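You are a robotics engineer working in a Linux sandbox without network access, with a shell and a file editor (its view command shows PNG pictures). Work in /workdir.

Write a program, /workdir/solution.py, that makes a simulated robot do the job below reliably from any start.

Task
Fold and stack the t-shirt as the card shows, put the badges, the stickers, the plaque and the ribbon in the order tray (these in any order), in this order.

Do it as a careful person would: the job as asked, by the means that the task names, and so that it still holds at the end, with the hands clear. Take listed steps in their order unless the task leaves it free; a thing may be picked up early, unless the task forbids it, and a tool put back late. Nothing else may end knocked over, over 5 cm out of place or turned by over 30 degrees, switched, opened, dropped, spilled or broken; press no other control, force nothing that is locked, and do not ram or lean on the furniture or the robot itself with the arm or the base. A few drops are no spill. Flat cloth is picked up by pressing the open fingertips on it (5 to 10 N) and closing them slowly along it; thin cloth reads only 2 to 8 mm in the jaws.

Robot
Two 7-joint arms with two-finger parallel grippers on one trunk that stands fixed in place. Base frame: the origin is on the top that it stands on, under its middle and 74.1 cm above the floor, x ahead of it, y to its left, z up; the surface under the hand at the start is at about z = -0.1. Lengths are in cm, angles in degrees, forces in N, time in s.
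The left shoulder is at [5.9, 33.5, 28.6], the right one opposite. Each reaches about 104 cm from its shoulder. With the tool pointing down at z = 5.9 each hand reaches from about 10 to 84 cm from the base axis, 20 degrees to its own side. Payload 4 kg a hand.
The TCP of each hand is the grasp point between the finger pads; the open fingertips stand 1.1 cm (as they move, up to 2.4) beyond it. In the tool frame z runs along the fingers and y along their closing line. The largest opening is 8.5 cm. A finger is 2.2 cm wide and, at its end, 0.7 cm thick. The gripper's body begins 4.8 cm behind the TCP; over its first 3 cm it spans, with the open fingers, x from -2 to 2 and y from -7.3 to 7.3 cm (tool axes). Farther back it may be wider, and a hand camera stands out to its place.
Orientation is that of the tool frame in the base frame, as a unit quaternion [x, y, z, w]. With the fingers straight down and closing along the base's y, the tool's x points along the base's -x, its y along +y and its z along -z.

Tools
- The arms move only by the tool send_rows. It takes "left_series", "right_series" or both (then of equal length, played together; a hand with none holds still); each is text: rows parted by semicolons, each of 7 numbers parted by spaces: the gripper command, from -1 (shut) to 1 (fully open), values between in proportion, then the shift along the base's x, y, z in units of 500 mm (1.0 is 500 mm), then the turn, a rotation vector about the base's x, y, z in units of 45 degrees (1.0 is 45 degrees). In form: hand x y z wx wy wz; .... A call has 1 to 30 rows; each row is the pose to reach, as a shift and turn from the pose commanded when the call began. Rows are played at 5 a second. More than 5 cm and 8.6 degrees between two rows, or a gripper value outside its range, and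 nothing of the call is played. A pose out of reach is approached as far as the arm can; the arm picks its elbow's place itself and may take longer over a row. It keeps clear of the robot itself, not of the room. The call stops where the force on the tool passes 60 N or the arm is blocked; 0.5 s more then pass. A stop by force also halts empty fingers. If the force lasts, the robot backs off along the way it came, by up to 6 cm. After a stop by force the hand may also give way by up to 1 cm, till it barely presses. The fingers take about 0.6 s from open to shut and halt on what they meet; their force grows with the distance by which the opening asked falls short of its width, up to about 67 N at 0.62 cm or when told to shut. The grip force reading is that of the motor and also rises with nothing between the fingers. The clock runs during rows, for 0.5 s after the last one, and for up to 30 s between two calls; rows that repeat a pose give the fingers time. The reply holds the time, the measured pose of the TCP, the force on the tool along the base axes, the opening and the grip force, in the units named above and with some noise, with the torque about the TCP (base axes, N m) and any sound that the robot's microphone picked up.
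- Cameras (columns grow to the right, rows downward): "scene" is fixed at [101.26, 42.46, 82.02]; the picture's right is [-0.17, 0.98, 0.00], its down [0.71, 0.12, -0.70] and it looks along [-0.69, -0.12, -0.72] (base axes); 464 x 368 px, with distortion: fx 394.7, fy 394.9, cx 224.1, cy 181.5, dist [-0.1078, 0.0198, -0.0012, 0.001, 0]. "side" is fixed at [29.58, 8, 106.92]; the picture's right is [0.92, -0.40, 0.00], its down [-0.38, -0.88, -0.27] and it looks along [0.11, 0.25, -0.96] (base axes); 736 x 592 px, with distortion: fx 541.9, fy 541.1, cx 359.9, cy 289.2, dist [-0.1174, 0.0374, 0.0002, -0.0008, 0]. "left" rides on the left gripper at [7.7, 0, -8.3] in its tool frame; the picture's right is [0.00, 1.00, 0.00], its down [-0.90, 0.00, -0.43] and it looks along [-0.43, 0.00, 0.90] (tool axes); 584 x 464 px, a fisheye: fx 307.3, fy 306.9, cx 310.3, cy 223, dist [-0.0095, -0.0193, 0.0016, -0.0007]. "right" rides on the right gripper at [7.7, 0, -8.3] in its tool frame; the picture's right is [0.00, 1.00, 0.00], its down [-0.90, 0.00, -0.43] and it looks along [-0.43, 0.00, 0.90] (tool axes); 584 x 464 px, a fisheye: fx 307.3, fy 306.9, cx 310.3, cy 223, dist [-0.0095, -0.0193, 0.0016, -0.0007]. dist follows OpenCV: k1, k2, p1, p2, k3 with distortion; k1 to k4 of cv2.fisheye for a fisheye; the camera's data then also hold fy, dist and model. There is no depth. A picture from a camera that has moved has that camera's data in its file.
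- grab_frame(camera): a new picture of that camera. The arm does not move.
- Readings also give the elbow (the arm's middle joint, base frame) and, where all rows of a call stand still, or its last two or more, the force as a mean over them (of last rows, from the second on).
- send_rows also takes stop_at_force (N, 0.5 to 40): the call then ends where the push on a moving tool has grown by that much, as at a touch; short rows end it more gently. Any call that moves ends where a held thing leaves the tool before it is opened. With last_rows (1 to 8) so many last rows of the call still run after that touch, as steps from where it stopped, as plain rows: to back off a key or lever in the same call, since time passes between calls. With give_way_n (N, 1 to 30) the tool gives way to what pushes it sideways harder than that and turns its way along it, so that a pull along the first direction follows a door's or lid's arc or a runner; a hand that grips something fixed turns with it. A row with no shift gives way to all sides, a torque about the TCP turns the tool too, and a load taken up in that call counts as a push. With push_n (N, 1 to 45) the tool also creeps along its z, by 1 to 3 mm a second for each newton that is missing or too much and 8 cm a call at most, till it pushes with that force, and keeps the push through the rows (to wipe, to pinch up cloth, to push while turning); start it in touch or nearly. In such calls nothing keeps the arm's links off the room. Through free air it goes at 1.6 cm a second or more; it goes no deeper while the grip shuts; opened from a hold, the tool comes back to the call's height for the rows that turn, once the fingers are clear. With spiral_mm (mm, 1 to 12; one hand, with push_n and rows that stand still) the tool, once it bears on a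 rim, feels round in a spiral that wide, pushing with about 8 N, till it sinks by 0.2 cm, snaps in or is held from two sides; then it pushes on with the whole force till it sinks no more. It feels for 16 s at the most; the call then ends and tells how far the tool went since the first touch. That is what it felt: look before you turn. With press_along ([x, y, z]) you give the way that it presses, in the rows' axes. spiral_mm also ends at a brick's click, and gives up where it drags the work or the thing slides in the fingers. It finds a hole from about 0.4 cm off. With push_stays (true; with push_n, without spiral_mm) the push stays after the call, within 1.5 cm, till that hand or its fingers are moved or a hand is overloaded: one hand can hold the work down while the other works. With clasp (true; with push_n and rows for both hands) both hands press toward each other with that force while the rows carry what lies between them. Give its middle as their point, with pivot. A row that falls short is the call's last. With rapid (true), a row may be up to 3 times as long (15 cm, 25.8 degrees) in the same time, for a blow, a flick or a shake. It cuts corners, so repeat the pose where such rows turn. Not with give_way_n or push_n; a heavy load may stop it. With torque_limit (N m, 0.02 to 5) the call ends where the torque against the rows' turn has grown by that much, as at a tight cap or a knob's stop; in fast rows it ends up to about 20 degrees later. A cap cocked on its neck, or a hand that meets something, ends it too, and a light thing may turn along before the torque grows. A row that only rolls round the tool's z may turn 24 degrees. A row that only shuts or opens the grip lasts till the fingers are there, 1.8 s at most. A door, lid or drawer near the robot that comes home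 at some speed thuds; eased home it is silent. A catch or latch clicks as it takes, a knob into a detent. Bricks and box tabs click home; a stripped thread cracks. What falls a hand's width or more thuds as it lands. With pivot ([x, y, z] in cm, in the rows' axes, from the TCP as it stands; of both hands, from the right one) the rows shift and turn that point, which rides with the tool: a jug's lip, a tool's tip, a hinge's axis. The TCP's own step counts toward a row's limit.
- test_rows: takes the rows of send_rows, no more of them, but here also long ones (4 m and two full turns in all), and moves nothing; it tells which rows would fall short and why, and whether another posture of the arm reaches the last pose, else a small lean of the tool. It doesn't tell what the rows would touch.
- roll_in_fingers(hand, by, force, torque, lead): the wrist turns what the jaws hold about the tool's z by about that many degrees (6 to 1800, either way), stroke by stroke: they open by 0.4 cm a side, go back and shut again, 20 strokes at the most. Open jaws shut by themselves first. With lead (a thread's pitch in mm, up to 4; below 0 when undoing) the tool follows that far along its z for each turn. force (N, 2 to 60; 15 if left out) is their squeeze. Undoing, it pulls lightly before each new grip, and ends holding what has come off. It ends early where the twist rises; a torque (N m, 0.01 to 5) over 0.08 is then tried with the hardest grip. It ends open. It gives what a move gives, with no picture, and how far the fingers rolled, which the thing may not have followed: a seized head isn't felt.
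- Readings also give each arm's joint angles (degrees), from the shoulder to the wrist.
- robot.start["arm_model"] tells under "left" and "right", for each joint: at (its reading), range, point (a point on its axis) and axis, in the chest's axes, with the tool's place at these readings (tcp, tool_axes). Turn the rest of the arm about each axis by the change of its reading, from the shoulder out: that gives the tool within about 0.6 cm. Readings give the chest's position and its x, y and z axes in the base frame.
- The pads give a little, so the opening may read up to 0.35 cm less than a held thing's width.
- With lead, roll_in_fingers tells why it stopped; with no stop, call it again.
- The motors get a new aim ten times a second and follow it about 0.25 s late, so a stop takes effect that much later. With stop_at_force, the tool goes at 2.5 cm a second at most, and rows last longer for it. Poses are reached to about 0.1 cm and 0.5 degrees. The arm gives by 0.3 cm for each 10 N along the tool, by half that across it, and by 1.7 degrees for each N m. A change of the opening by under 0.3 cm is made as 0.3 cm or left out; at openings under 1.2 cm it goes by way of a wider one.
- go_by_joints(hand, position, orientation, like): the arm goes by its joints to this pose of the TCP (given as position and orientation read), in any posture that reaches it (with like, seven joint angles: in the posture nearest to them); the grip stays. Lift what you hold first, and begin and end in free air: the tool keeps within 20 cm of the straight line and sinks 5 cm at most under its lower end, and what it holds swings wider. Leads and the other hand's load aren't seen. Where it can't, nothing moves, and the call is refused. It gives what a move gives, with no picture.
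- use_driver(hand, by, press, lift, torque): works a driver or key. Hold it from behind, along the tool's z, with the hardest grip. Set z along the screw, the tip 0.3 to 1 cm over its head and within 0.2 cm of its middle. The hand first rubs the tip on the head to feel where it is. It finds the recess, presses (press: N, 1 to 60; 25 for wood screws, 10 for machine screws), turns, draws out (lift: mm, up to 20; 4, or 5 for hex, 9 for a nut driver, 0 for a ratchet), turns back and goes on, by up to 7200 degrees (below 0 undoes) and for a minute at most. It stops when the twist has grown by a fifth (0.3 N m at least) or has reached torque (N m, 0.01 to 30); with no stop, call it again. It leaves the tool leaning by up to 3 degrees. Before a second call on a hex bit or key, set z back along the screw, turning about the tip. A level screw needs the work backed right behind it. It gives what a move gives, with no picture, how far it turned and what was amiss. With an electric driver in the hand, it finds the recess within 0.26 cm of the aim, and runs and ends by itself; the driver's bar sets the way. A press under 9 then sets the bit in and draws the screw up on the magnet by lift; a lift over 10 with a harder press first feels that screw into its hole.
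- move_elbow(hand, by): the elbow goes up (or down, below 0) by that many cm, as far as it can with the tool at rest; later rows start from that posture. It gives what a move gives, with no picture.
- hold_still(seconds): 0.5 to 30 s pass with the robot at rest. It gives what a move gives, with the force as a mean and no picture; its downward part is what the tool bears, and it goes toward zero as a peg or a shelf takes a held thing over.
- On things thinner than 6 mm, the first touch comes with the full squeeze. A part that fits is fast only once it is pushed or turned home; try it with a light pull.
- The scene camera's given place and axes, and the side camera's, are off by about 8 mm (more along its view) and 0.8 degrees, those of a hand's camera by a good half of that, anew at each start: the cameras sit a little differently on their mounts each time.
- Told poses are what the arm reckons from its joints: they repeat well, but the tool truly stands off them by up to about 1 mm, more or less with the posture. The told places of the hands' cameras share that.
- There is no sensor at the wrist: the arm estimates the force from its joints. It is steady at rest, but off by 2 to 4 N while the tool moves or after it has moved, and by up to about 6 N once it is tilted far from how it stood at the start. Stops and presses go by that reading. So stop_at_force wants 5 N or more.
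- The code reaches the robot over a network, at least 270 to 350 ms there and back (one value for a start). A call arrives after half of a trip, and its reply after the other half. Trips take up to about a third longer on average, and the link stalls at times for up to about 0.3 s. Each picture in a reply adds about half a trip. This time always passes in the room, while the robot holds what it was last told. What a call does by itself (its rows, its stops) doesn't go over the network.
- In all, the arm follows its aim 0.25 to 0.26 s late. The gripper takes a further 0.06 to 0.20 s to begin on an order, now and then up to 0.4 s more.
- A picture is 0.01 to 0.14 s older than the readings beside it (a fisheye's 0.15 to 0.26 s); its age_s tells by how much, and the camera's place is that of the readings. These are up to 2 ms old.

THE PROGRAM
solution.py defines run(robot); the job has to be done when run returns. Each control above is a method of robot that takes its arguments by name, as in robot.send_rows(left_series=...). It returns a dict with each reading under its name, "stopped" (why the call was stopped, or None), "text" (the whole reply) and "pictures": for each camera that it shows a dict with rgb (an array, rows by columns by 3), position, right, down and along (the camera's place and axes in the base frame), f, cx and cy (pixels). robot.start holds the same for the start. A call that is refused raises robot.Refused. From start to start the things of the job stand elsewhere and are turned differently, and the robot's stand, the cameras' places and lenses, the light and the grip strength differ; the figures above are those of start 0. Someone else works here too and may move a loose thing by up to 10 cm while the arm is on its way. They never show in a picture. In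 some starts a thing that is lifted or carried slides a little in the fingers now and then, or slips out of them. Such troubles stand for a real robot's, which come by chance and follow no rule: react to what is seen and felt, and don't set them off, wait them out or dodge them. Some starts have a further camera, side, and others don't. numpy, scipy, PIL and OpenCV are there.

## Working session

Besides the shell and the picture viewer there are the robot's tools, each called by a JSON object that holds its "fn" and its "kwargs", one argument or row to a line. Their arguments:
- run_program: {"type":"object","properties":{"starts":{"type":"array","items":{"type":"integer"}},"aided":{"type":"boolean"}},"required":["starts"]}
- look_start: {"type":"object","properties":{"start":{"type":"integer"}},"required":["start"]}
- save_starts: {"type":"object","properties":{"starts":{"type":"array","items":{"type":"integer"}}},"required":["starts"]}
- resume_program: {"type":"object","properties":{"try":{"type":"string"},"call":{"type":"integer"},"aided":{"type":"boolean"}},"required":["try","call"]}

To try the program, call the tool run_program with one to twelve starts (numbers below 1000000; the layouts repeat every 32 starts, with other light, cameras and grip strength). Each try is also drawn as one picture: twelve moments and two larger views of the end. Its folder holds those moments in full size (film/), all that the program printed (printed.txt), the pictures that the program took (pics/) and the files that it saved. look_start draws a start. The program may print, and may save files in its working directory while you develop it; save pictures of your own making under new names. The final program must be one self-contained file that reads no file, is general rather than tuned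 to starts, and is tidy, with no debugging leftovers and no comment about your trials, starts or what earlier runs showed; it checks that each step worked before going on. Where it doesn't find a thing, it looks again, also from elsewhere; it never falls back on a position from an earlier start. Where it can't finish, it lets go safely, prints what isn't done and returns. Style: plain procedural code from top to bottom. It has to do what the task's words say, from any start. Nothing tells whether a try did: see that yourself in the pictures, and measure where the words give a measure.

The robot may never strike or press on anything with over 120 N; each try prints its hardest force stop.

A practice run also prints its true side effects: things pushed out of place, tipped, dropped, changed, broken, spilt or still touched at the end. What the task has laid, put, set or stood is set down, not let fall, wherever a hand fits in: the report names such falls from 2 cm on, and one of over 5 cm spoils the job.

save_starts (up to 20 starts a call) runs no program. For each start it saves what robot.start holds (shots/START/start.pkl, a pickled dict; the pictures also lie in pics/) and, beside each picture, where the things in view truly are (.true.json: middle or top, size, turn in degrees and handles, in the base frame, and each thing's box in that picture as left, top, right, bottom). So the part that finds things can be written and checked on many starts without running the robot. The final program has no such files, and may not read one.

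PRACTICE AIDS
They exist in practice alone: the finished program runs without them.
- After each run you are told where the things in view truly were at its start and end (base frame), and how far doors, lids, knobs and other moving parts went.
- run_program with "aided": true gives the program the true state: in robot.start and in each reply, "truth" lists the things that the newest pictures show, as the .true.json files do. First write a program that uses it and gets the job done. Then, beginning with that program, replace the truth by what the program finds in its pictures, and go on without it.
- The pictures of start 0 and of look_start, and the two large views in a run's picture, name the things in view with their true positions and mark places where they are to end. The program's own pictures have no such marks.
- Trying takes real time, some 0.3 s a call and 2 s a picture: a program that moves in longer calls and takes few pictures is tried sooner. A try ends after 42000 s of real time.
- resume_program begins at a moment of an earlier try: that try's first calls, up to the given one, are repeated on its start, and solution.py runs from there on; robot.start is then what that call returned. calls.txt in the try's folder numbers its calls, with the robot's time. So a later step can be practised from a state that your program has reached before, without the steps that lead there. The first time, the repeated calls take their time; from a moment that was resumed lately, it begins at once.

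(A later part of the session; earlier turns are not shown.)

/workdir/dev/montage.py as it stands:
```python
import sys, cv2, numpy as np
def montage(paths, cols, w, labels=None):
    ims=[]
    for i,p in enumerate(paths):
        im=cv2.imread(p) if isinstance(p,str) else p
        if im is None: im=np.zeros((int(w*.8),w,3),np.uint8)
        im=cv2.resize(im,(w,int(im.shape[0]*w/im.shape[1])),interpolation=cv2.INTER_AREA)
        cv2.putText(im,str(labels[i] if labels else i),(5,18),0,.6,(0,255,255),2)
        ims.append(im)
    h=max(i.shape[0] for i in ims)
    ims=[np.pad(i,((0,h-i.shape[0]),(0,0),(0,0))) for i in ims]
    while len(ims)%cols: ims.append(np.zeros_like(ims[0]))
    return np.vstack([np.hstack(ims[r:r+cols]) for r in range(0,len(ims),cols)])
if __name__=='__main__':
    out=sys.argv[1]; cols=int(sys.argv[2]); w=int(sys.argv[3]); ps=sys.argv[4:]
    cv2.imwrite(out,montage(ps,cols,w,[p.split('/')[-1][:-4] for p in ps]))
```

View /workdir/dev/m2.png

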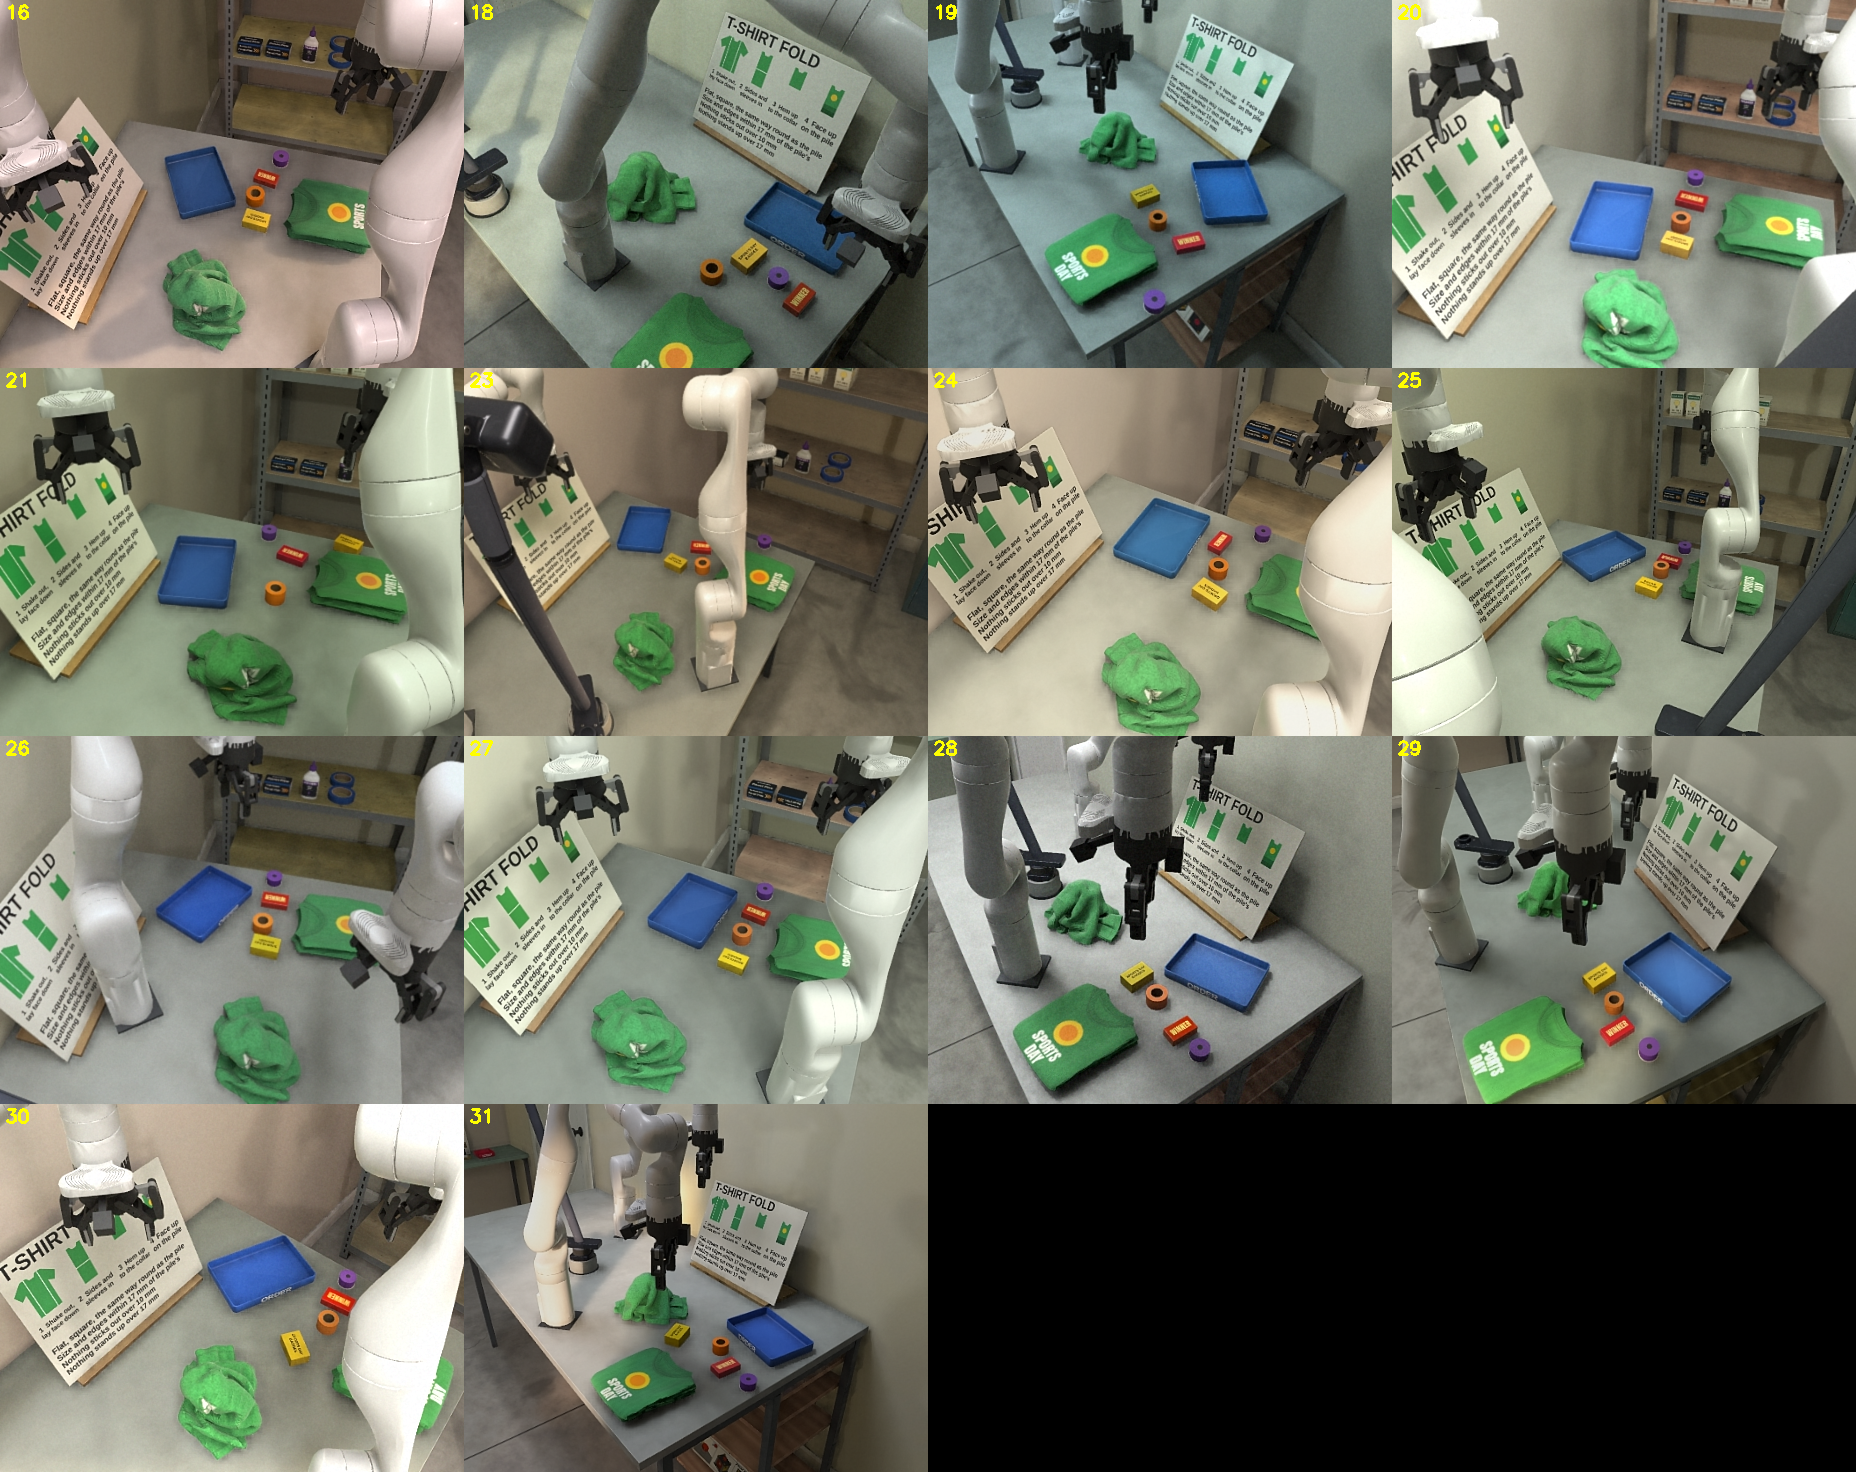

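```bash
cd /workdir/dev; cat > truth.py <<'E'
import json,glob,pickle,numpy as np
def load(s):
    d=pickle.load(open(f'/workdir/shots/{s}/start.pkl','rb'))
    T={}
    for f in glob.glob(f'/workdir/shots/{s}/pics/*.true.json'):
        for t in json.load(open(f))['things']:
            k=t['name']
            if 'centre' in t:
                if k.startswith('folded'): k='pileT' if t['centre'][2]>1.9 else 'pileB'
                T[k]=t
            else: T[k+'_top']=t
    return d,T
S=[s for s in range(32) if s not in (17,22)]
E
python3 - <<'E'
from truth import *
for s in S:
    d,T=load(s)
    g=T['green t-shirt']; tr=T.get('order tray_top',{})
    P=np.array(T['pileT']['corners']); e=np.linalg.norm(P-np.roll(P,1,0),axis=1).round(1)
    oc=np.array(g['own_corners'])
    print(s,'shirt',g['centre'],g['top_z'],g['lies_open'],'neck',g['neck'],'pile',T['pileT']['centre'],e,'tray',tr.get('top'),tr.get('yaw'), np.linalg.norm(oc-np.roll(oc,1,0),axis=1).round(1),'z0',T['badges']['foot_top_z'][0])
E
python3 -c "import matplotlib; print(matplotlib.__version__)"; pip list 2>/dev/null; which gcc g++ cc clang
```

```text
0 shirt [19.3, 19.2, 3.1] 11.0 0.21 neck [14.3, 26.3, 0.4] pile [57.1, 21.8, 2.9] [20.3 13.9 20.3 18.5] tray [33.2, 52.4, 0.4] 56.0 [ 8.5  7.3 11.7 20.5] z0 -0.1
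1 shirt [29.1, -14.9, 3.2] 11.1 0.21 neck [34.8, -8.4, 0.5] pile [33.5, -53.8, 3.0] [20.4 13.8 20.3 18.5] tray [61.4, -33.7, 0.4] -43.0 [ 8.4  7.2 11.6 20.4] z0 0.0
2 shirt [28.9, -10.1, 2.8] 10.7 0.21 neck [37.3, -8.1, 0.1] pile [32.6, -54.6, 2.6] [20.2 13.9 20.3 18.6] tray [61.6, -28.7, 0.0] -43.0 [ 8.5  7.2 11.7 20.4] z0 -0.4
3 shirt [30.7, -11.9, 2.2] 10.2 0.21 neck [39.1, -9.8, -0.4] pile [31.0, -50.5, 2.1] [20.3 14.  20.3 18.5] tray [63.5, -24.3, -0.5] -81.0 [ 8.5  7.2 11.7 20.5] z0 -0.9
4 shirt [25.9, -9.2, 3.0] 10.9 0.2 neck [34.4, -7.2, 0.3] pile [36.1, -48.9, 2.8] [20.4 13.9 20.3 18.5] tray [55.4, -17.9, 0.2] -34.0 [ 8.5  7.3 11.7 20.4] z0 -0.2
5 shirt [29.4, -12.2, 2.9] 10.9 0.2 neck [37.0, -8.1, 0.3] pile [31.0, -50.7, 2.7] [20.3 13.9 20.3 18.5] tray [64.1, -31.4, 0.1] -44.0 [ 8.5  7.3 11.7 20.4] z0 -0.2
6 shirt [29.8, -18.4, 2.9] 10.9 0.21 neck [36.8, -13.4, 0.3] pile [32.8, -55.8, 2.7] [20.4 13.9 20.3 18.5] tray [60.3, -35.5, 0.1] -52.0 [ 8.6  7.4 11.6 20.4] z0 -0.3
7 shirt [25.5, -11.7, 2.9] 10.8 0.21 neck [33.1, -7.4, 0.2] pile [29.3, -52.4, 2.7] [20.2 13.9 20.3 18.5] tray [52.6, -26.4, 0.1] -24.0 [ 8.5  7.2 11.6 20.4] z0 -0.3
8 shirt [32.3, -27.6, 2.9] 10.8 0.21 neck [39.9, -23.4, 0.2] pile [36.4, -62.3, 2.7] [13.9 20.2 18.5 20.2] tray [63.1, -39.7, 0.1] -49.0 [ 8.5  7.3 11.6 20.4] z0 -0.3
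9 shirt [18.6, -3.4, 3.0] 10.9 0.21 neck [25.6, 1.8, 0.3] pile [28.2, -47.9, 2.8] [20.3 13.9 20.3 18.6] tray [53.8, -18.9, 0.2] -26.0 [ 8.5  7.3 11.7 20.4] z0 -0.2
10 shirt [33.6, -21.6, 3.1] 11.1 0.21 neck [42.3, -21.7, 0.5] pile [36.8, -63.1, 2.9] [20.2 13.9 20.2 18.5] tray [62.3, -36.1, 0.3] -44.0 [ 8.5  7.3 11.7 20.4] z0 0.0
11 shirt [29.7, -10.0, 3.2] 11.1 0.2 neck [38.2, -8.6, 0.5] pile [13.1, -50.8, 3.0] [20.2 13.9 20.2 18.5] tray [49.3, -44.0, 0.4] -87.0 [ 8.5  7.3 11.7 20.4] z0 0.0
12 shirt [22.8, -1.8, 3.1] 11.0 0.21 neck [28.4, 4.9, 0.4] pile [34.2, -50.9, 2.9] [20.4 13.9 20.3 18.5] tray [62.2, -22.7, 0.3] -27.0 [ 8.5  7.3 11.6 20.4] z0 -0.1
13 shirt [20.7, -1.1, 2.8] 10.8 0.2 neck [27.6, 4.2, 0.2] pile [29.9, -47.2, 2.7] [20.2 13.9 20.2 18.6] tray [59.6, -29.9, 0.1] -42.0 [ 8.4  7.3 11.7 20.4] z0 -0.3
14 shirt [26.5, -11.5, 3.1] 11.1 0.21 neck [34.8, -8.8, 0.5] pile [31.5, -53.8, 3.0] [20.3 13.9 20.3 18.6] tray [57.0, -26.9, 0.4] -49.0 [ 8.5  7.3 11.7 20.4] z0 0.0
15 shirt [22.8, -12.8, 3.0] 10.9 0.21 neck [31.1, -10.2, 0.3] pile [43.0, -52.7, 2.8] [20.3 13.8 20.2 18.6] tray [63.1, -22.7, 0.2] -37.0 [ 8.5  7.3 11.7 20.4] z0 -0.2
16 shirt [34.4, -19.9, 3.0] 10.9 0.21 neck [42.0, -15.8, 0.3] pile [35.6, -59.1, 2.8] [20.4 13.9 20.3 18.5] tray [63.7, -36.2, 0.2] -16.0 [ 8.5  7.3 11.6 20.4] z0 -0.2
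18 shirt [26.5, -27.5, 2.8] 10.8 0.2 neck [34.9, -29.6, 0.2] pile [2.7, -61.3, 2.6] [20.3 13.9 20.3 18.5] tray [43.7, -60.9, 0.0] -86.0 [ 8.5  7.3 11.6 20.4] z0 -0.4
19 shirt [38.0, -21.8, 2.4] 10.3 0.21 neck [45.4, -17.2, -0.3] pile [44.2, -62.7, 2.2] [20.3 13.9 20.3 18.5] tray [70.9, -35.2, -0.4] -75.0 [ 8.6  7.3 11.8 20.5] z0 -0.8
20 shirt [32.0, -17.9, 2.7] 10.6 0.21 neck [40.1, -14.8, 0.0] pile [41.5, -56.8, 2.5] [20.3 13.8 20.1 18.5] tray [59.0, -27.1, -0.1] -35.0 [ 8.5  7.2 11.7 20.5] z0 -0.5
21 shirt [32.7, -23.8, 3.1] 11.0 0.2 neck [37.3, -16.4, 0.4] pile [48.3, -58.9, 2.9] [20.2 13.9 20.2 18.5] tray [65.0, -24.8, 0.3] -24.0 [ 8.5  7.3 11.7 20.4] z0 -0.1
23 shirt [17.3, -16.9, 2.6] 10.6 0.21 neck [25.4, -13.8, 0.0] pile [32.7, -54.7, 2.5] [20.3 13.9 20.3 18.5] tray [64.9, -27.3, -0.2] -23.0 [ 8.5  7.3 11.7 20.4] z0 -0.5
24 shirt [29.7, -20.7, 2.3] 10.2 0.21 neck [35.2, -14.1, -0.4] pile [40.9, -60.1, 2.1] [20.3 13.9 20.4 18.5] tray [68.9, -36.1, -0.5] -45.0 [ 8.5  7.2 11.7 20.4] z0 -0.9
25 shirt [30.9, -13.2, 2.7] 10.6 0.21 neck [39.6, -14.1, 0.0] pile [6.8, -52.7, 2.5] [20.2 13.9 20.2 18.4] tray [44.2, -52.2, -0.1] -115.0 [ 8.5  7.3 11.7 20.4] z0 -0.5
26 shirt [24.1, 11.9, 2.5] 10.4 0.2 neck [21.4, 20.2, -0.2] pile [59.1, 30.0, 2.3] [20.2 13.9 20.2 18.5] tray [33.4, 53.3, -0.3] 25.0 [ 8.5  7.4 11.7 20.5] z0 -0.7
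27 shirt [24.2, -7.6, 2.5] 10.4 0.2 neck [29.2, -0.5, -0.2] pile [34.5, -53.5, 2.3] [20.4 13.8 20.3 18.6] tray [56.3, -29.2, -0.3] -46.0 [ 8.4  7.2 11.7 20.5] z0 -0.7
28 shirt [15.8, -13.0, 2.3] 10.2 0.21 neck [24.3, -11.2, -0.4] pile [24.4, -50.1, 2.1] [20.3 13.9 20.4 18.5] tray [52.4, -27.7, -0.5] -25.0 [ 8.6  7.2 11.7 20.4] z0 -0.9
29 shirt [23.4, -7.9, 2.5] 10.5 0.21 neck [29.7, -1.9, -0.1] pile [33.1, -55.3, 2.3] [20.3 13.9 20.3 18.5] tray [60.6, -28.6, -0.3] -36.0 [ 8.6  7.3 11.6 20.4] z0 -0.7
30 shirt [33.3, -19.9, 2.5] 10.4 0.2 neck [40.7, -15.3, -0.2] pile [33.3, -56.6, 2.3] [20.3 13.8 20.4 18.6] tray [65.0, -34.2, -0.3] -71.0 [ 8.6  7.4 11.7 20.5] z0 -0.7
31 shirt [31.9, -22.7, 3.0] 10.9 0.21 neck [39.1, -17.9, 0.4] pile [40.1, -57.9, 2.8] [20.3 13.9 20.3 18.6] tray [68.3, -31.4, 0.2] -49.0 [ 8.5  7.2 11.7 20.4] z0 -0.2Traceback (most recent call last):
  File "<string>", line 1, in <module>
    import matplotlib; print(matplotlib.__version__)
    ^^^^^^^^^^^^^^^^^
ModuleNotFoundError: No module named 'matplotlib'
which: no gcc in (/usr/local/sbin:/usr/local/bin:/usr/sbin:/usr/bin:/sbin:/bin)
which: no g++ in (/usr/local/sbin:/usr/local/bin:/usr/sbin:/usr/bin:/sbin:/bin)
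which: no cc in (/usr/local/sbin:/usr/local/bin:/usr/sbin:/usr/bin:/sbin:/bin)
which: no clang in (/usr/local/sbin:/usr/local/bin:/usr/sbin:/usr/bin:/sbin:/bin)
```

```bash
cd /workdir/dev; cat > cam.py <<'E'
import numpy as np, cv2, json
def project(p, P):
    P=np.asarray(P,float); d=P-np.asarray(p['position'])
    x=d@np.asarray(p['right']); y=d@np.asarray(p['down']); z=d@np.asarray(p['along'])
    k=p['dist']
    if p['model']=='fisheye':
        r=np.hypot(x,y); th=np.arctan2(r,z); t2=th*th
        s=th*(1+t2*(k[0]+t2*(k[1]+t2*(k[2]+t2*k[3]))))/np.maximum(r,1e-9)
        u=x*s; v=y*s; ok=th<1.15
    else:
        zz=np.maximum(z,1e-6); a=x/zz; b=y/zz; r2=a*a+b*b
        g=1+r2*(k[0]+r2*(k[1]+r2*k[4]))
        u=a*g+2*k[2]*a*b+k[3]*(r2+2*a*a); v=b*g+k[2]*(r2+2*b*b)+2*k[3]*a*b; ok=(z>1)&(r2<1.2)
    u=p['f']*u+p['cx']; v=p['fy']*v+p['cy']
    return np.where(ok,u,-1e4),np.where(ok,v,-1e4)
def ortho(p,x0,x1,y0,y1,res,z=0):
    # image: up = +x, left = +y
    xs=np.arange(x1,x0,-res); ys=np.arange(y1,y0,-res)
    X,Y=np.meshgrid(xs,ys,indexing='ij')
    u,v=project(p,np.stack([X,Y,np.full_like(X,z)],-1))
    return cv2.remap(p['rgb'],u.astype(np.float32),v.astype(np.float32),cv2.INTER_LINEAR)
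def loadpic(path):
    p=json.load(open(path[:-4]+'.json')); p['rgb']=cv2.imread(path)[...,::-1].copy(); return p
def grid(im,x0,x1,y0,y1,res,step=10):
    im=np.ascontiguousarray(im)
    for x in range(int(np.ceil(x0/step))*step,int(x1)+1,step):
        r=int((x1-x)/res); cv2.putText(im,str(x),(0,r),0,.35,(255,255,0),1)
        for y in range(int(np.ceil(y0/step))*step,int(y1)+1,step):
            c=int((y1-y)/res); cv2.circle(im,(c,r),1,(255,255,0),-1)
    for y in range(int(np.ceil(y0/step))*step,int(y1)+1,step):
        c=int((y1-y)/res); cv2.putText(im,str(y),(c-8,im.shape[0]-3),0,.35,(255,255,0),1)
    return im
E
python3 - <<'E'
from truth import *
from cam import *
from montage import montage
ims=[];L=[0,1,8,9,11,18,19,23,25,26,28,12]
for s in L:
    d,T=load(s)
    B=(-30,100,-90,90,.3)
    acc=[]
    for c in ['left','right','scene']:
        acc.append(ortho(d['pictures'][c],*B,z=T['badges']['foot_top_z'][0]))
    im=acc[2].copy()
    for a in acc[:2]:
        m=im.sum(2)==0; im[m]=a[m]
    im=grid(im,*B)
    for y in (33,-33): cv2.circle(im,(int((90-y)/.3),int((100-6)/.3)),int(5/.3),(255,0,0),2)
    cv2.circle(im,(300,333),15,(255,0,0),2)
    ims.append(im[...,::-1].copy())
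cv2.imwrite('o.png',montage(ims,3,600,L))
E
```

```text
(no output)
```

View /workdir/dev/o.png

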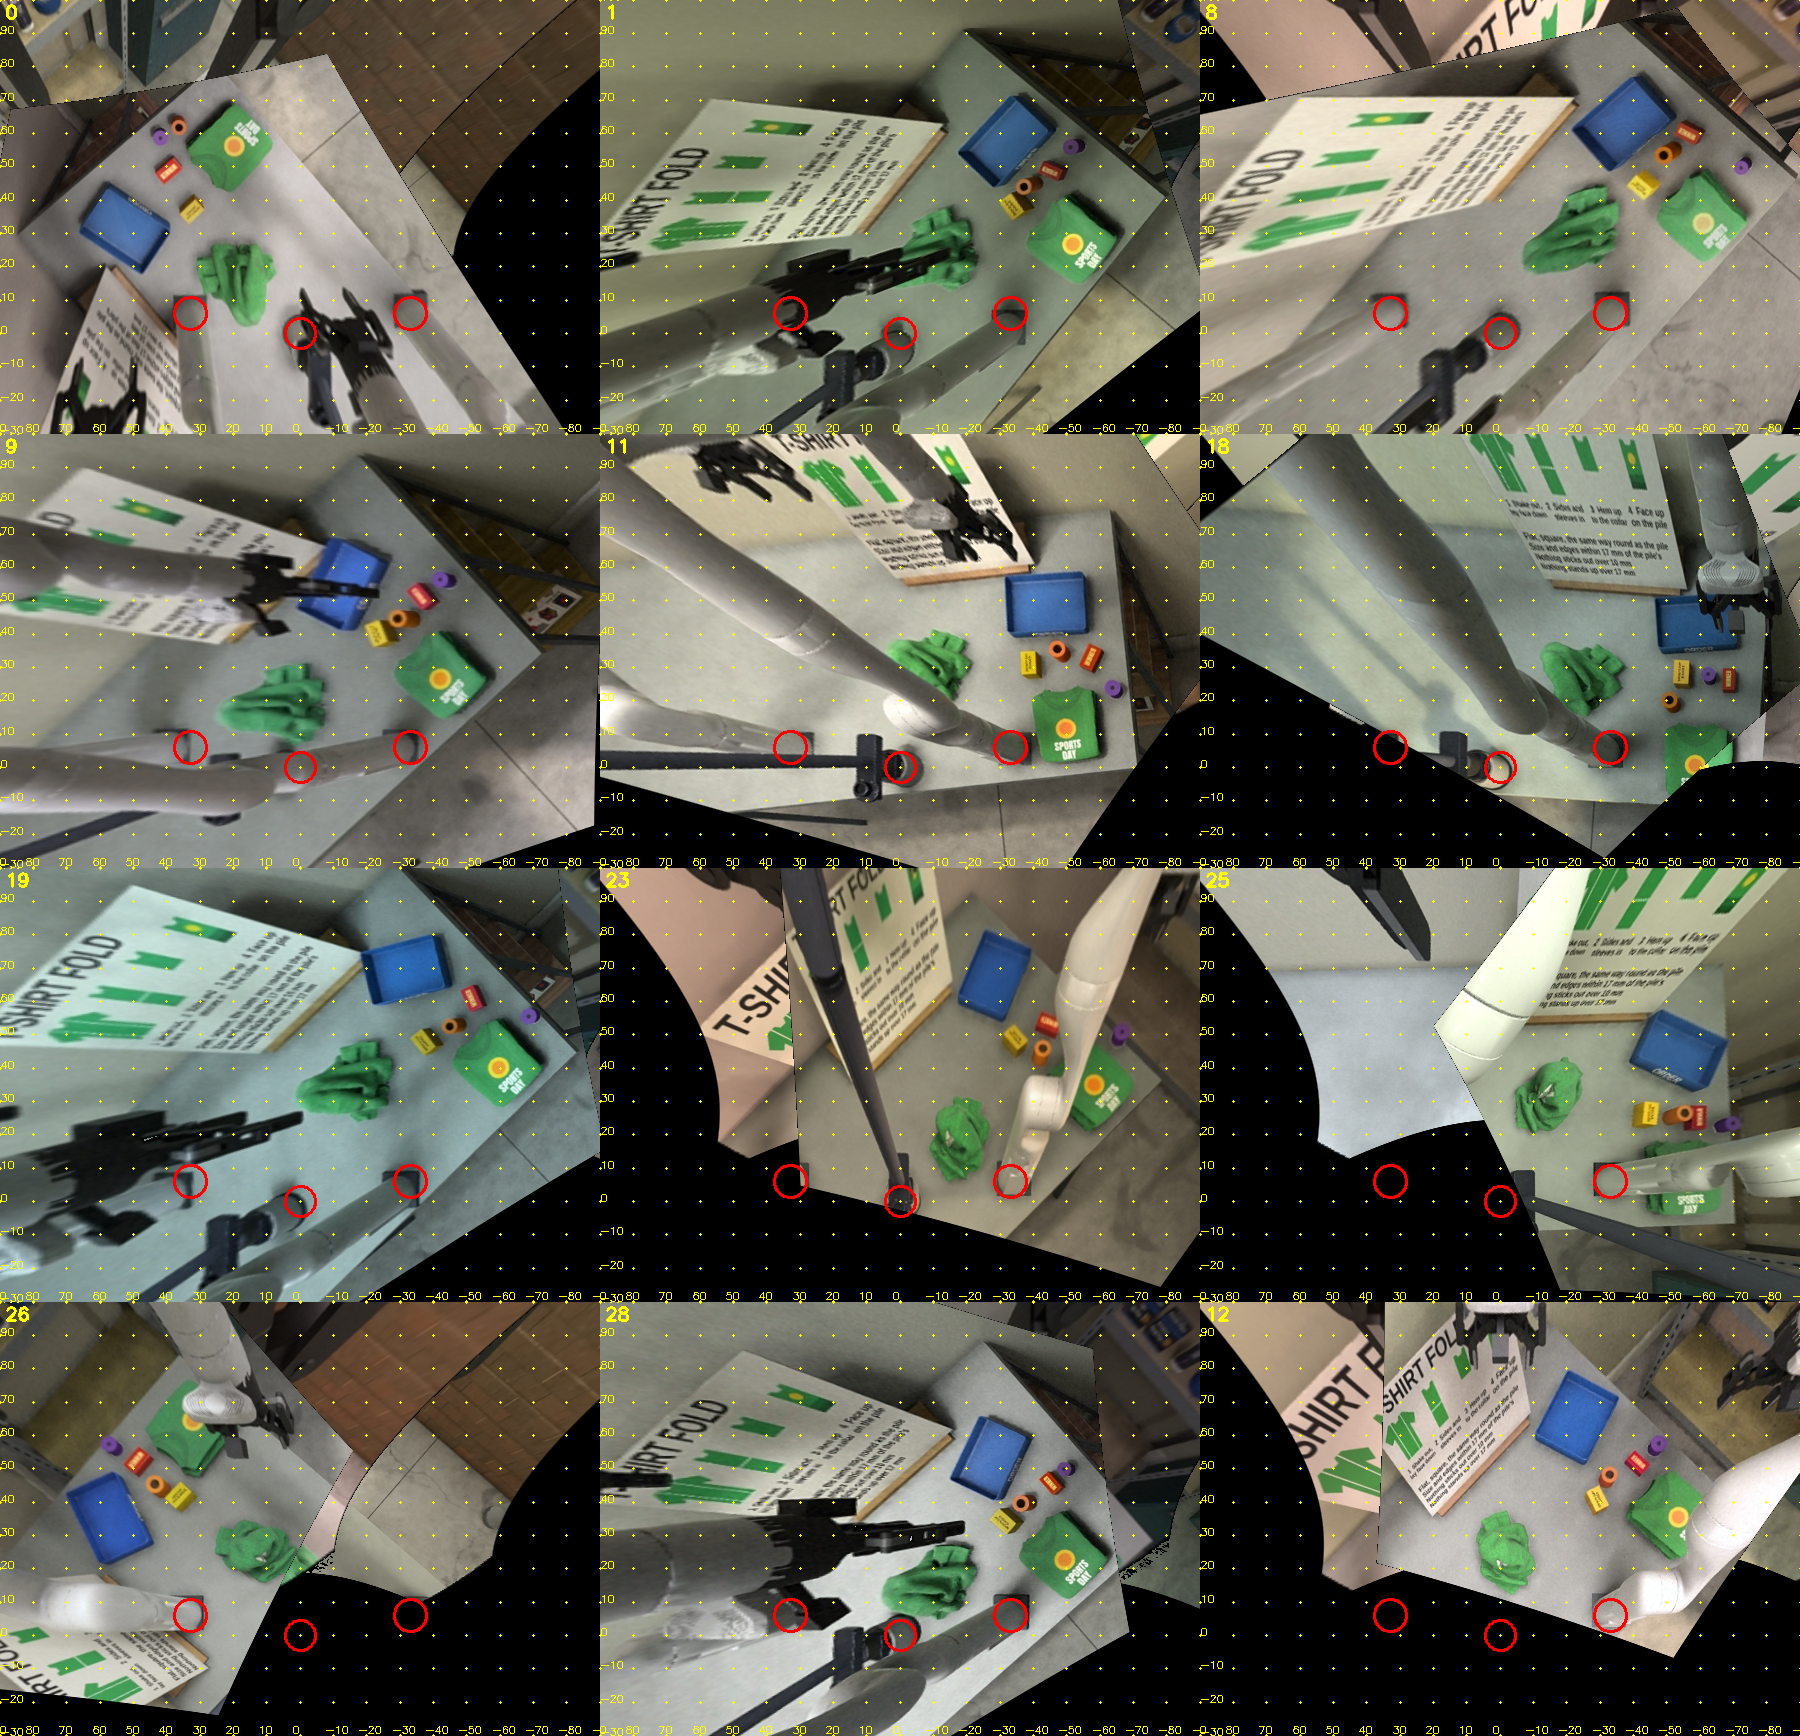

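```bash
cd /workdir/dev; cat > lib0.py <<'E'
import time, os, pickle
import numpy as np, cv2
from scipy.spatial.transform import Rotation as Rot, Slerp
S = {}
def note(r):
    S['r'] = r
    for h in ('left', 'right'):
        if h + '_position' in r:
            S[h] = (np.array(r[h + '_position'], float), Rot.from_quat(r[h + '_orientation']))
    return r
def begin(robot):
    S['robot'] = robot; S['t0'] = time.time()
    r = note(robot.start)
    S['g'] = {h: (0.0 if r[h + '_gripper_force'] > 20 else r[h + '_width']) for h in ('left', 'right')}
def down(yaw=0, tilt=0, toward=None):
    R = Rot.from_euler('z', yaw, degrees=True) * Rot.from_quat([0, 1, 0, 0])
    if tilt:
        a = np.radians(yaw if toward is None else toward)
        R = Rot.from_rotvec(np.radians(tilt) * np.array([np.sin(a), -np.cos(a), 0])) * R
    return R
def show(tag=''):
    r = S['r']
    print(f"[{time.time()-S['t0']:.0f}s real, t={r['time']}] {tag}", *[f"{h[0]}: {r[h+'_position']} F{r[h+'_ft_force']} w{r[h+'_width']} g{r[h+'_gripper_force']}" for h in ('left','right')], r['stopped'] or '', flush=True)
def play(paths, **kw):
    """paths: hand -> list of (pos, rot, width), one a row."""
    n = len(next(iter(paths.values())))
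    for a in range(0, n, 30):
        args = {}
        for h, rows in paths.items():
            p0, R0 = S[h]
            out = []
            for p, R, w in rows[a:a + 30]:
                g = np.clip(w / 8.5 * 2 - 1, -1, 1)
                out.append(' '.join(f'{v:.5f}' for v in [g, *((p - p0) / 50), *((R * R0.inv()).as_rotvec(degrees=True) / 45)]))
                S['g'][h] = w
            args[h + '_series'] = ';'.join(out)
        r = note(S['robot'].send_rows(**args, **kw))
        if r['stopped']: break
    return r
def go(step=4.0, turn=7.5, hold=0, **kw):
    """left=/right= list of waypoints (pos, rot, width) with None = keep."""
    ways = {h: kw.pop(h) for h in ('left', 'right') if h in kw}
    ways = {h: (w if isinstance(w, list) else [w]) for h, w in ways.items()}
    cur = {h: (*S[h], S['g'][h]) for h in ways}
    paths = {h: [] for h in ways}
    for i in range(max(map(len, ways.values()))):
        nxt = {}
        for h in ways:
            w = ways[h][i] if i < len(ways[h]) else (None,) * 3
            w = tuple(w) + (None,) * (3 - len(w))
            nxt[h] = tuple(c if v is None else v for c, v in zip(cur[h], w))
            nxt[h] = (np.array(nxt[h][0], float),) + nxt[h][1:]
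        n = int(max(1, *[np.ceil(max(np.linalg.norm(nxt[h][0] - cur[h][0]) / step, np.degrees((nxt[h][1] * cur[h][1].inv()).magnitude()) / turn)) for h in ways]))
        for h in ways:
            rv = (nxt[h][1] * cur[h][1].inv()).as_rotvec()
            for k in range(1, n + 1):
                t = k / n
                paths[h].append((cur[h][0] + t * (nxt[h][0] - cur[h][0]), Rot.from_rotvec(rv * t) * cur[h][1], cur[h][2] + t * (nxt[h][2] - cur[h][2])))
        cur = nxt
    for h in ways: paths[h] += [paths[h][-1]] * hold
    return play(paths, **kw)
def grab(c):
    r = S['robot'].grab_frame(camera=c)
    return r['pictures'][c]
E
cat > mk.sh <<'E'
#!/bin/bash
cd /workdir/dev; cat "$@" > ../solution.py; python3 -m py_compile ../solution.py
E
chmod +x mk.sh
cat > e1.py <<'E'
def run(robot):
    begin(robot)
    print(os.getcwd(), os.listdir('.'), [a for a in dir(robot) if not a.startswith('_')])
    T = {t['name']: t for t in robot.start['truth']}
    c = np.array(T['green t-shirt']['centre'])
    r = go(left=([30, 25, 40], down(0)), right=([c[0], c[1], 30], down(0, -25)))
    print(r['text'], list(r), list(r['pictures'])); show()
    p = grab('right'); show('pic')
    r = go(right=([c[0], c[1], 15], down(0), 6))
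    r = go(right=([c[0], c[1], 6], down(0), 6), step=2, stop_at_force=8); show('down')
    r = go(right=(None, None, 0), hold=3); show('shut')
    r = go(right=([c[0]+3, c[1], 55], down(0), 0), hold=3); show('up')
    for cam in ('scene','side'): grab(cam); show(cam)
    r = robot.grab_frame(camera='scene'); print(r.keys(), r.get('truth'))
    r = robot.hold_still(seconds=2); print(r['text']); show()
E
./mk.sh lib0.py e1.py
```

```text
(no output)
```

{"fn": "run_program", "kwargs": {
  "starts": [1],
  "aided": true
}}

```text
start 1: the program ran to its end; ended at 23 s after 10 calls; force stops 0; side effects: tee is still touched; picture: runs/004_start1/film.png
truly, at the start (base frame, cm): green t-shirt middle [29.1, -14.9, 3.2], its own corners (two of the hem, then the upper outer ends) [[26.0, -22.2, 0.1], [28.5, -15.4, 0.1], [40.1, -14.8, 0.1], [19.8, -16.5, 0.1]], the middle of its top edge [34.8, -8.4, 0.5], 21% lying open; badges middle [42.7, -36.7, 1.5], turned 37.0 degrees; order tray top [61.4, -33.7, 0.4], turned -43.0 degrees; stickers middle [48.5, -40.5, 1.7], turned -39.0 degrees; plaque middle [52.6, -46.8, 1.1], turned 67.0 degrees; ribbon middle [59.6, -53.2, 1.3], turned -172.0 degrees; folded green t-shirt middle [33.5, -53.8, 3.0]; folded green t-shirt middle [33.3, -53.0, 1.0]; order tray middle [61.4, -33.7, 1.5], turned -43.0 degrees
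truly, at the end (base frame, cm): green t-shirt middle [32.1, -15.3, 40.0], its own corners (two of the hem, then the upper outer ends) [[31.2, -18.8, 33.0], [30.1, -14.7, 38.8], [41.7, -14.8, 34.4], [26.4, -19.2, 23.6]], the middle of its top edge [35.2, -10.6, 31.8], 13% lying open; badges middle [42.7, -36.7, 1.5], turned 37.0 degrees; order tray top [61.4, -33.7, 0.4], turned -43.0 degrees; stickers middle [48.5, -40.5, 1.7], turned -39.0 degrees; plaque middle [52.6, -46.8, 1.1], turned 67.0 degrees; ribbon middle [59.6, -53.2, 1.3], turned -172.0 degrees
] w8.53 g0.0 r: [29.06, -14.74, 6.04] F[-1.1, -2.6, 2.4] w6.04 g0.1 
[112s real, t=14.9] shut l: [30.04, 24.88, 39.95] F[-0.7, -0.2, 0.7] w8.53 g0.0 r: [29.07, -14.72, 6.02] F[0.1, -2.6, 4.7] w0.78 g81.3 
[172s real, t=18.3] up l: [30.04, 24.88, 39.95] F[-0.8, -0.2, 0.7] w8.53 g0.0 r: [31.73, -14.86, 49.18] F[-1.0, -1.3, 0.2] w0.78 g80.7 
[177s real, t=18.3] scene l: [30.04, 24.88, 39.95] F[-0.8, -0.2, 0.7] w8.53 g0.0 r: [31.73, -14.86, 49.18] F[-1.0, -1.3, 0.2] w0.78 g80.7 
[185s real, t=18.3] side l: [30.04, 24.88, 39.95] F[-0.8, -0.2, 0.7] w8.53 g0.0 r: [31.73, -14.86, 49.18] F[-1.0, -1.3, 0.2] w0.78 g80.7 
dict_keys(['stopped', 'text', 'taken', 'truth', 'pictures']) [{'name': 'green t-shirt', 'centre': [32.1, -15.3, 40.0], 'corners': [[29.1, -23.7, 31.4], [43.2, -14.4, 35.6], [38.5, -9.4, 39.9], [25.5, -12.1, 27.5]], 'top_z': 49.9, 'own_corners': [[31.3, -18.8, 33.0], [30.1, -14.7, 38.8], [41.7, -14.8, 34.4], [26.5, -19.1, 23.6]], 'lies_open': 0.13, 'neck': [35.2, -10.6, 31.8]}, {'name': 'badges', 'centre': [42.7, -36.7, 1.5], 'size': [6.6, 4.3, 3.0], 'yaw': 37.0, 'tilt': 0, 'foot_top_z': [0.0, 3.0]}, {'name': 'order tray', 'top': [61.4, -33.7, 0.4], 'size': [22.3, 14.8], 'yaw': -43.0}, {'name': 'stickers', 'centre':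 [48.5, -40.5, 1.7], 'size': [4.5, 4.2, 3.3], 'yaw': -39.0, 'tilt': 0, 'foot_top_z': [0.0, 3.3]}, {'name': 'plaque', 'centre': [52.6, -46.8, 1.1], 'size': [6.3, 3.7, 2.1], 'yaw': 67.0, 'tilt': 0, 'foot_top_z': [0.0, 2.1]}, {'name': 'ribbon', 'centre': [59.6, -53.2, 1.3], 'size': [4.6, 4.6, 2.7], 'yaw': -172.0, 'tilt': 0, 'foot_top_z': [0.0, 2.7]}]
time: 22.8
left_position: [30.04, 24.88, 39.95]
left_orientation: [-0.001, 1.0, 0.0, 0.0]
left_ft_force: [-0.8, -0.2, 0.7]
left_mean force: [-0.81, -0.21, 0.71]
left_ft_torque: [0.01, -0.13, -0.09]
left_width: 8.53
left_gripper_force: 0.1
left_joint angles: [25.3, -8.5, 5.6, 97.2, 0.8, 91.3, 160.2]
left_elbow: [0.69, 36.11, 70.21]
right_position: [31.74, -14.87, 49.18]
right_orientation: [0.001, 1.0, 0.001, 0.004]
right_ft_force: [-1.0, -1.3, 0.4]
right_mean force: [-1.15, -1.27, 0.33]
right_ft_torque: [0.15, -0.16, -0.18]
right_width: 0.78
right_gripper_force: 80.3
right_joint angles: [101.0, 27.4, 116.7, 72.2, -27.8, 117.5, -175.4]
right_elbow: [3.7, -13.19, 65.7]
chest position: [-0.0, -0.01, 28.55]
chest axes: [[1.0, 0.0, 0.0], [0.0, 1.0, 0.0], [0.0, 0.0, 1.0]]
[236s real, t=18.3]  l: [30.04, 24.88, 39.95] F[-0.8, -0.2, 0.7] w8.53 g0.0 r: [31.73, -14.86, 49.18] F[-1.0, -1.3, 0.2] w0.78 g80.7
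```

```bash
cd /workdir; ls -R runs/004_start1; head -c 2500 runs/004_start1/printed.txt; cat runs/004_start1/calls.txt | cut -c1-200
```

```text
runs/004_start1:
calls.txt
film
film.png
pics
printed.txt
solution.py

runs/004_start1/film:
00_0s.png
01_6s.png
02_6s.png
03_11s.png
04_11s.png
05_18s.png
06_18s.png
07_19s.png
08_19s.png
09_20s.png
10_20s.png
11_23s.png

runs/004_start1/pics:
000_left.json
000_left.png
000_right.json
000_right.png
000_scene.json
000_scene.png
000_side.json
000_side.png
002_right.json
002_right.png
010_scene.json
010_scene.png
011_side.json
011_side.png
012_scene.json
012_scene.png
/workdir/runs/004_start1 ['.link', 'solution.py', 'printed.txt', 'pics'] ['Refused', 'start']
time: 3.9
left_position: [30.03, 24.89, 39.95]
left_orientation: [-0.001, 1.0, 0.0, 0.0]
left_ft_force: [-0.8, -0.3, 0.7]
left_ft_torque: [-0.02, -0.16, -0.07]
left_width: 8.53
left_gripper_force: 0.0
left_joint angles: [25.3, -8.5, 5.6, 97.2, 0.8, 91.3, 160.2]
left_elbow: [0.69, 36.11, 70.21]
right_position: [29.05, -15.0, 30.04]
right_orientation: [-0.001, 0.976, 0.001, -0.216]
right_ft_force: [0.3, -1.0, 2.1]
right_ft_torque: [-0.25, -0.03, -0.18]
right_width: 8.53
right_gripper_force: 0.0
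right_joint angles: [77.3, 28.4, 76.8, 97.3, -26.4, 102.1, -175.3]
right_elbow: [11.51, -13.19, 65.31]
left joints allow a turn about the tool's z of: [20.0, -340.0]
right joints allow a turn about the tool's z of: [20.0, -360.0]
chest position: [-0.0, -0.01, 28.55]
chest axes: [[1.0, 0.0, 0.0], [0.0, 1.0, 0.0], [0.0, 0.0, 1.0]] ['stopped', 'text', 'time', 'left_position', 'left_orientation', 'left_ft_force', 'left_ft_torque', 'left_width', 'left_gripper_force', 'left_joint angles', 'left_elbow', 'right_position', 'right_orientation', 'right_ft_force', 'right_ft_torque', 'right_width', 'right_gripper_force', 'right_joint angles', 'right_elbow', "left joints allow a turn about the tool's z of", "right joints allow a turn about the tool's z of", 'chest position', 'chest axes', 'truth', 'pictures'] []
[3s real, t=3.9]  l: [30.03, 24.89, 39.95] F[-0.8, -0.3, 0.7] w8.53 g0.0 r: [29.05, -15.0, 30.04] F[0.3, -1.0, 2.1] w8.53 g0.0 
[4s real, t=3.9] pic l: [30.03, 24.89, 39.95] F[-0.8, -0.3, 0.7] w8.53 g0.0 r: [29.05, -15.0, 30.04] F[0.3, -1.0, 2.1] w8.53 g0.0 
[45s real, t=11.3] down l: [30.04, 24.88, 39.95] F[-0.8, -0.2, 0.7] w8.53 g0.0 r: [29.06, -14.74, 6.04] F[-1.1, -2.6, 2.4] w6.04 g0.1 
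[112s real, t=14.9] shut l: [30.04, 24.88, 39.95] F[-0.7, -0.2, 0.7] w8.53 g0.0 r: [29.07, -14.72, 6.02] F[0.1, -2.6, 4.7] w0.78 g81.3 
[172s real, t=18.3] up l: [30.04, 24.88, 39.95] F[-0.8, -0.2, 0.7] w8.53 g0.0 r: [31.73, -14.86, 49.18] F[-1.0, -1.3, 0.2] w0.78 g80.7 
[177s real, t=18.3] scene l: [30.04, 24.88, 39.95] F[-0.8, -0.2, 0.7] w8.53 g0.0 r: [31.73, -14.86, 49.18] F[-1.0, -1.3, 0.2] w0.78 g80.7 
[185s real, t=18.3] side l: [30.04, 24.88, 39.95] F[-0.8, -0.2, 0.7] w8.53 g0.0 r: [31.73, -14.86, 49.18] F[-1.0, -1.3, 0.2] w0.78 g80.7 
dict_keys(['stopped', 'text', 'taken', 'truth', 'pictures']) [{'name': 'green t-shirt', 'centre': [32.1, -15.3, 40.0], 'corners': [[29.1, -23.7, 31.4], [431 3.9 s send_rows
2 4.2 s grab_frame
3 6.0 s send_rows
4 11.3 s send_rows
5 14.9 s send_rows
6 18.3 s send_rows
7 18.7 s grab_frame
8 19.2 s grab_frame
9 19.8 s grab_frame
10 22.8 s hold_still
```

View /workdir/runs/004_start1/film.png

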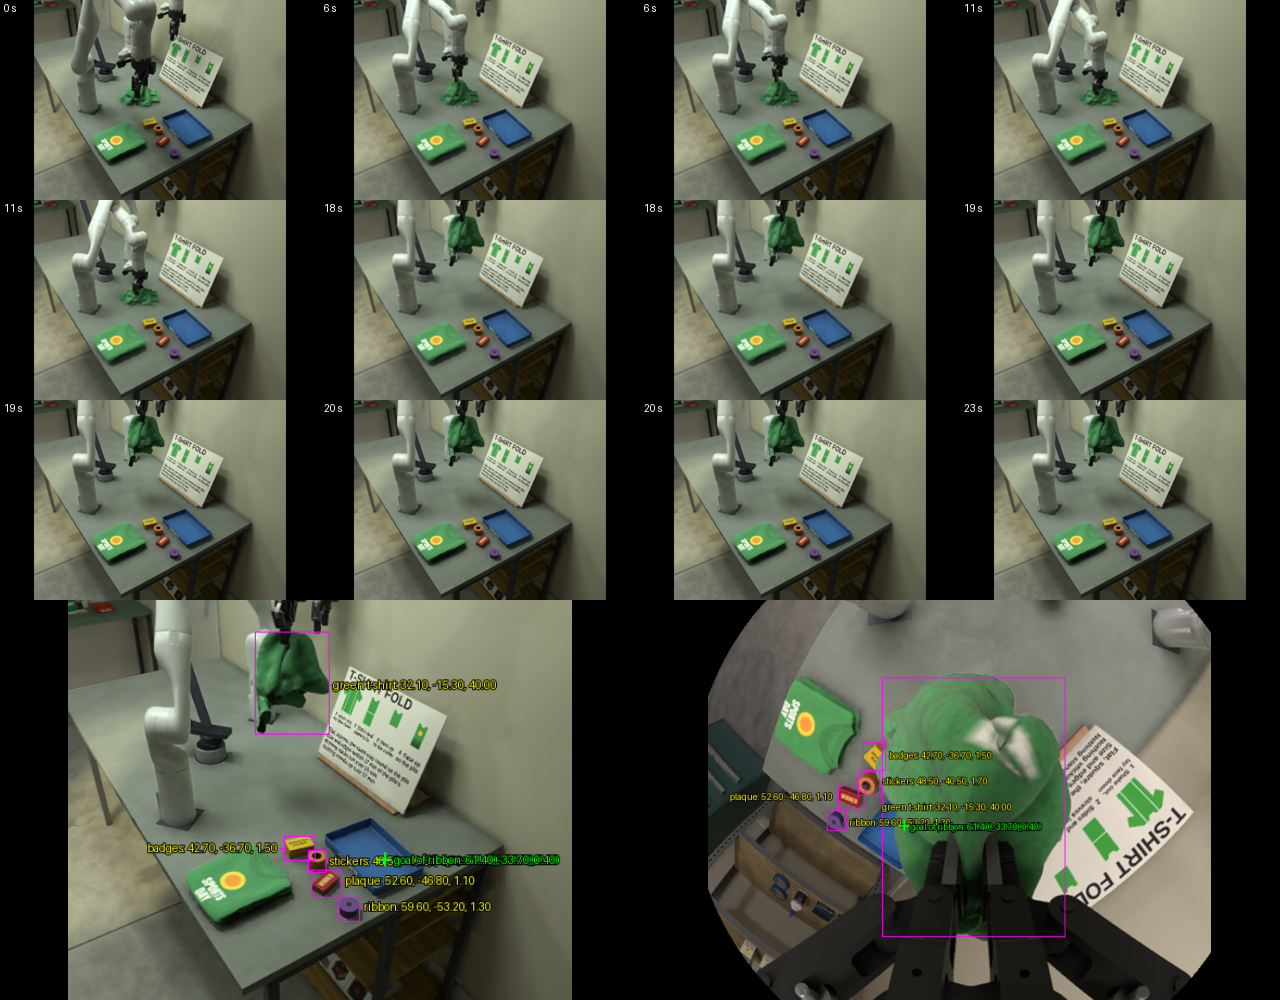

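```bash
cd /workdir/dev; cat > kin.py <<'E'
def fk(model, q):
    R = Rot.identity(); t = np.zeros(3); pts = []; axes = []
    for a, p, ax, v in zip(model['at'], model['point'], model['axis'], q):
        p = np.array(p); ax = np.array(ax) / np.linalg.norm(ax)
        pts.append(R.apply(p) + t); axes.append(R.apply(ax))
        D = Rot.from_rotvec(ax * np.radians(v - a))
        t = t + R.apply(p - D.apply(p)); R = R * D
    return R.apply(model['tcp']) + t, R * Rot.from_matrix(np.array(model['tool_axes']).T), np.array(pts), np.array(axes)
E
python3 - <<'E'
from truth import *
from scipy.spatial.transform import Rotation as Rot
exec(open('kin.py').read())
np.set_printoptions(precision=2,suppress=True)
d,T=load(1)
for h in ('left','right'):
    m=d['arm_model'][h]
    p,R,pts,axes=fk(m,np.zeros(7)); print(h,p,R.as_matrix()); print(np.c_[pts,axes]); print(m['range'])
m=d['arm_model']['right']
print(fk(m,[101.0, 27.4, 116.7, 72.2, -27.8, 117.5, -175.4])[0]+[0,0,28.55])
E
```

```text
left [  5.99  32.87 104.47] [[-1. -0. -0.]
 [ 0. -1.  0.]
 [-0.  0.  1.]]
[[  6.    33.   -12.83   0.     0.    -1.  ]
 [  5.99  33.54   0.     0.     1.     0.  ]
 [  6.    34.18  21.05  -0.     0.     1.  ]
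 [  6.    33.54  42.08   0.     1.    -0.  ]
 [  6.    32.9   62.92  -0.     0.     1.  ]
 [  5.99  32.88  73.52   0.     1.     0.  ]
 [  5.99  32.87  90.27  -0.     0.     1.  ]]
[[-175.0, 175.0], [-126.0, 126.0], [-175.0, 175.0], [2.0, 145.0], [-175.0, 175.0], [-117.0, 117.0], [-175.0, 175.0]]
right [  6.   -32.85 104.47] [[-1. -0.  0.]
 [ 0. -1.  0.]
 [ 0.  0.  1.]]
[[  6.   -33.   -12.83   0.     0.     1.  ]
 [  6.   -33.54   0.     0.     1.     0.  ]
 [  6.   -34.17  21.04   0.    -0.    -1.  ]
 [  6.   -33.54  42.08   0.     1.    -0.  ]
 [  6.   -32.89  62.92  -0.    -0.    -1.  ]
 [  6.   -32.88  73.52   0.     1.    -0.  ]
 [  6.   -32.86  90.26  -0.    -0.    -1.  ]]
[[-175.0, 175.0], [-126.0, 126.0], [-175.0, 175.0], [2.0, 145.0], [-175.0, 175.0], [-117.0, 117.0], [-175.0, 175.0]]
[ 31.74 -14.9   49.15]
```

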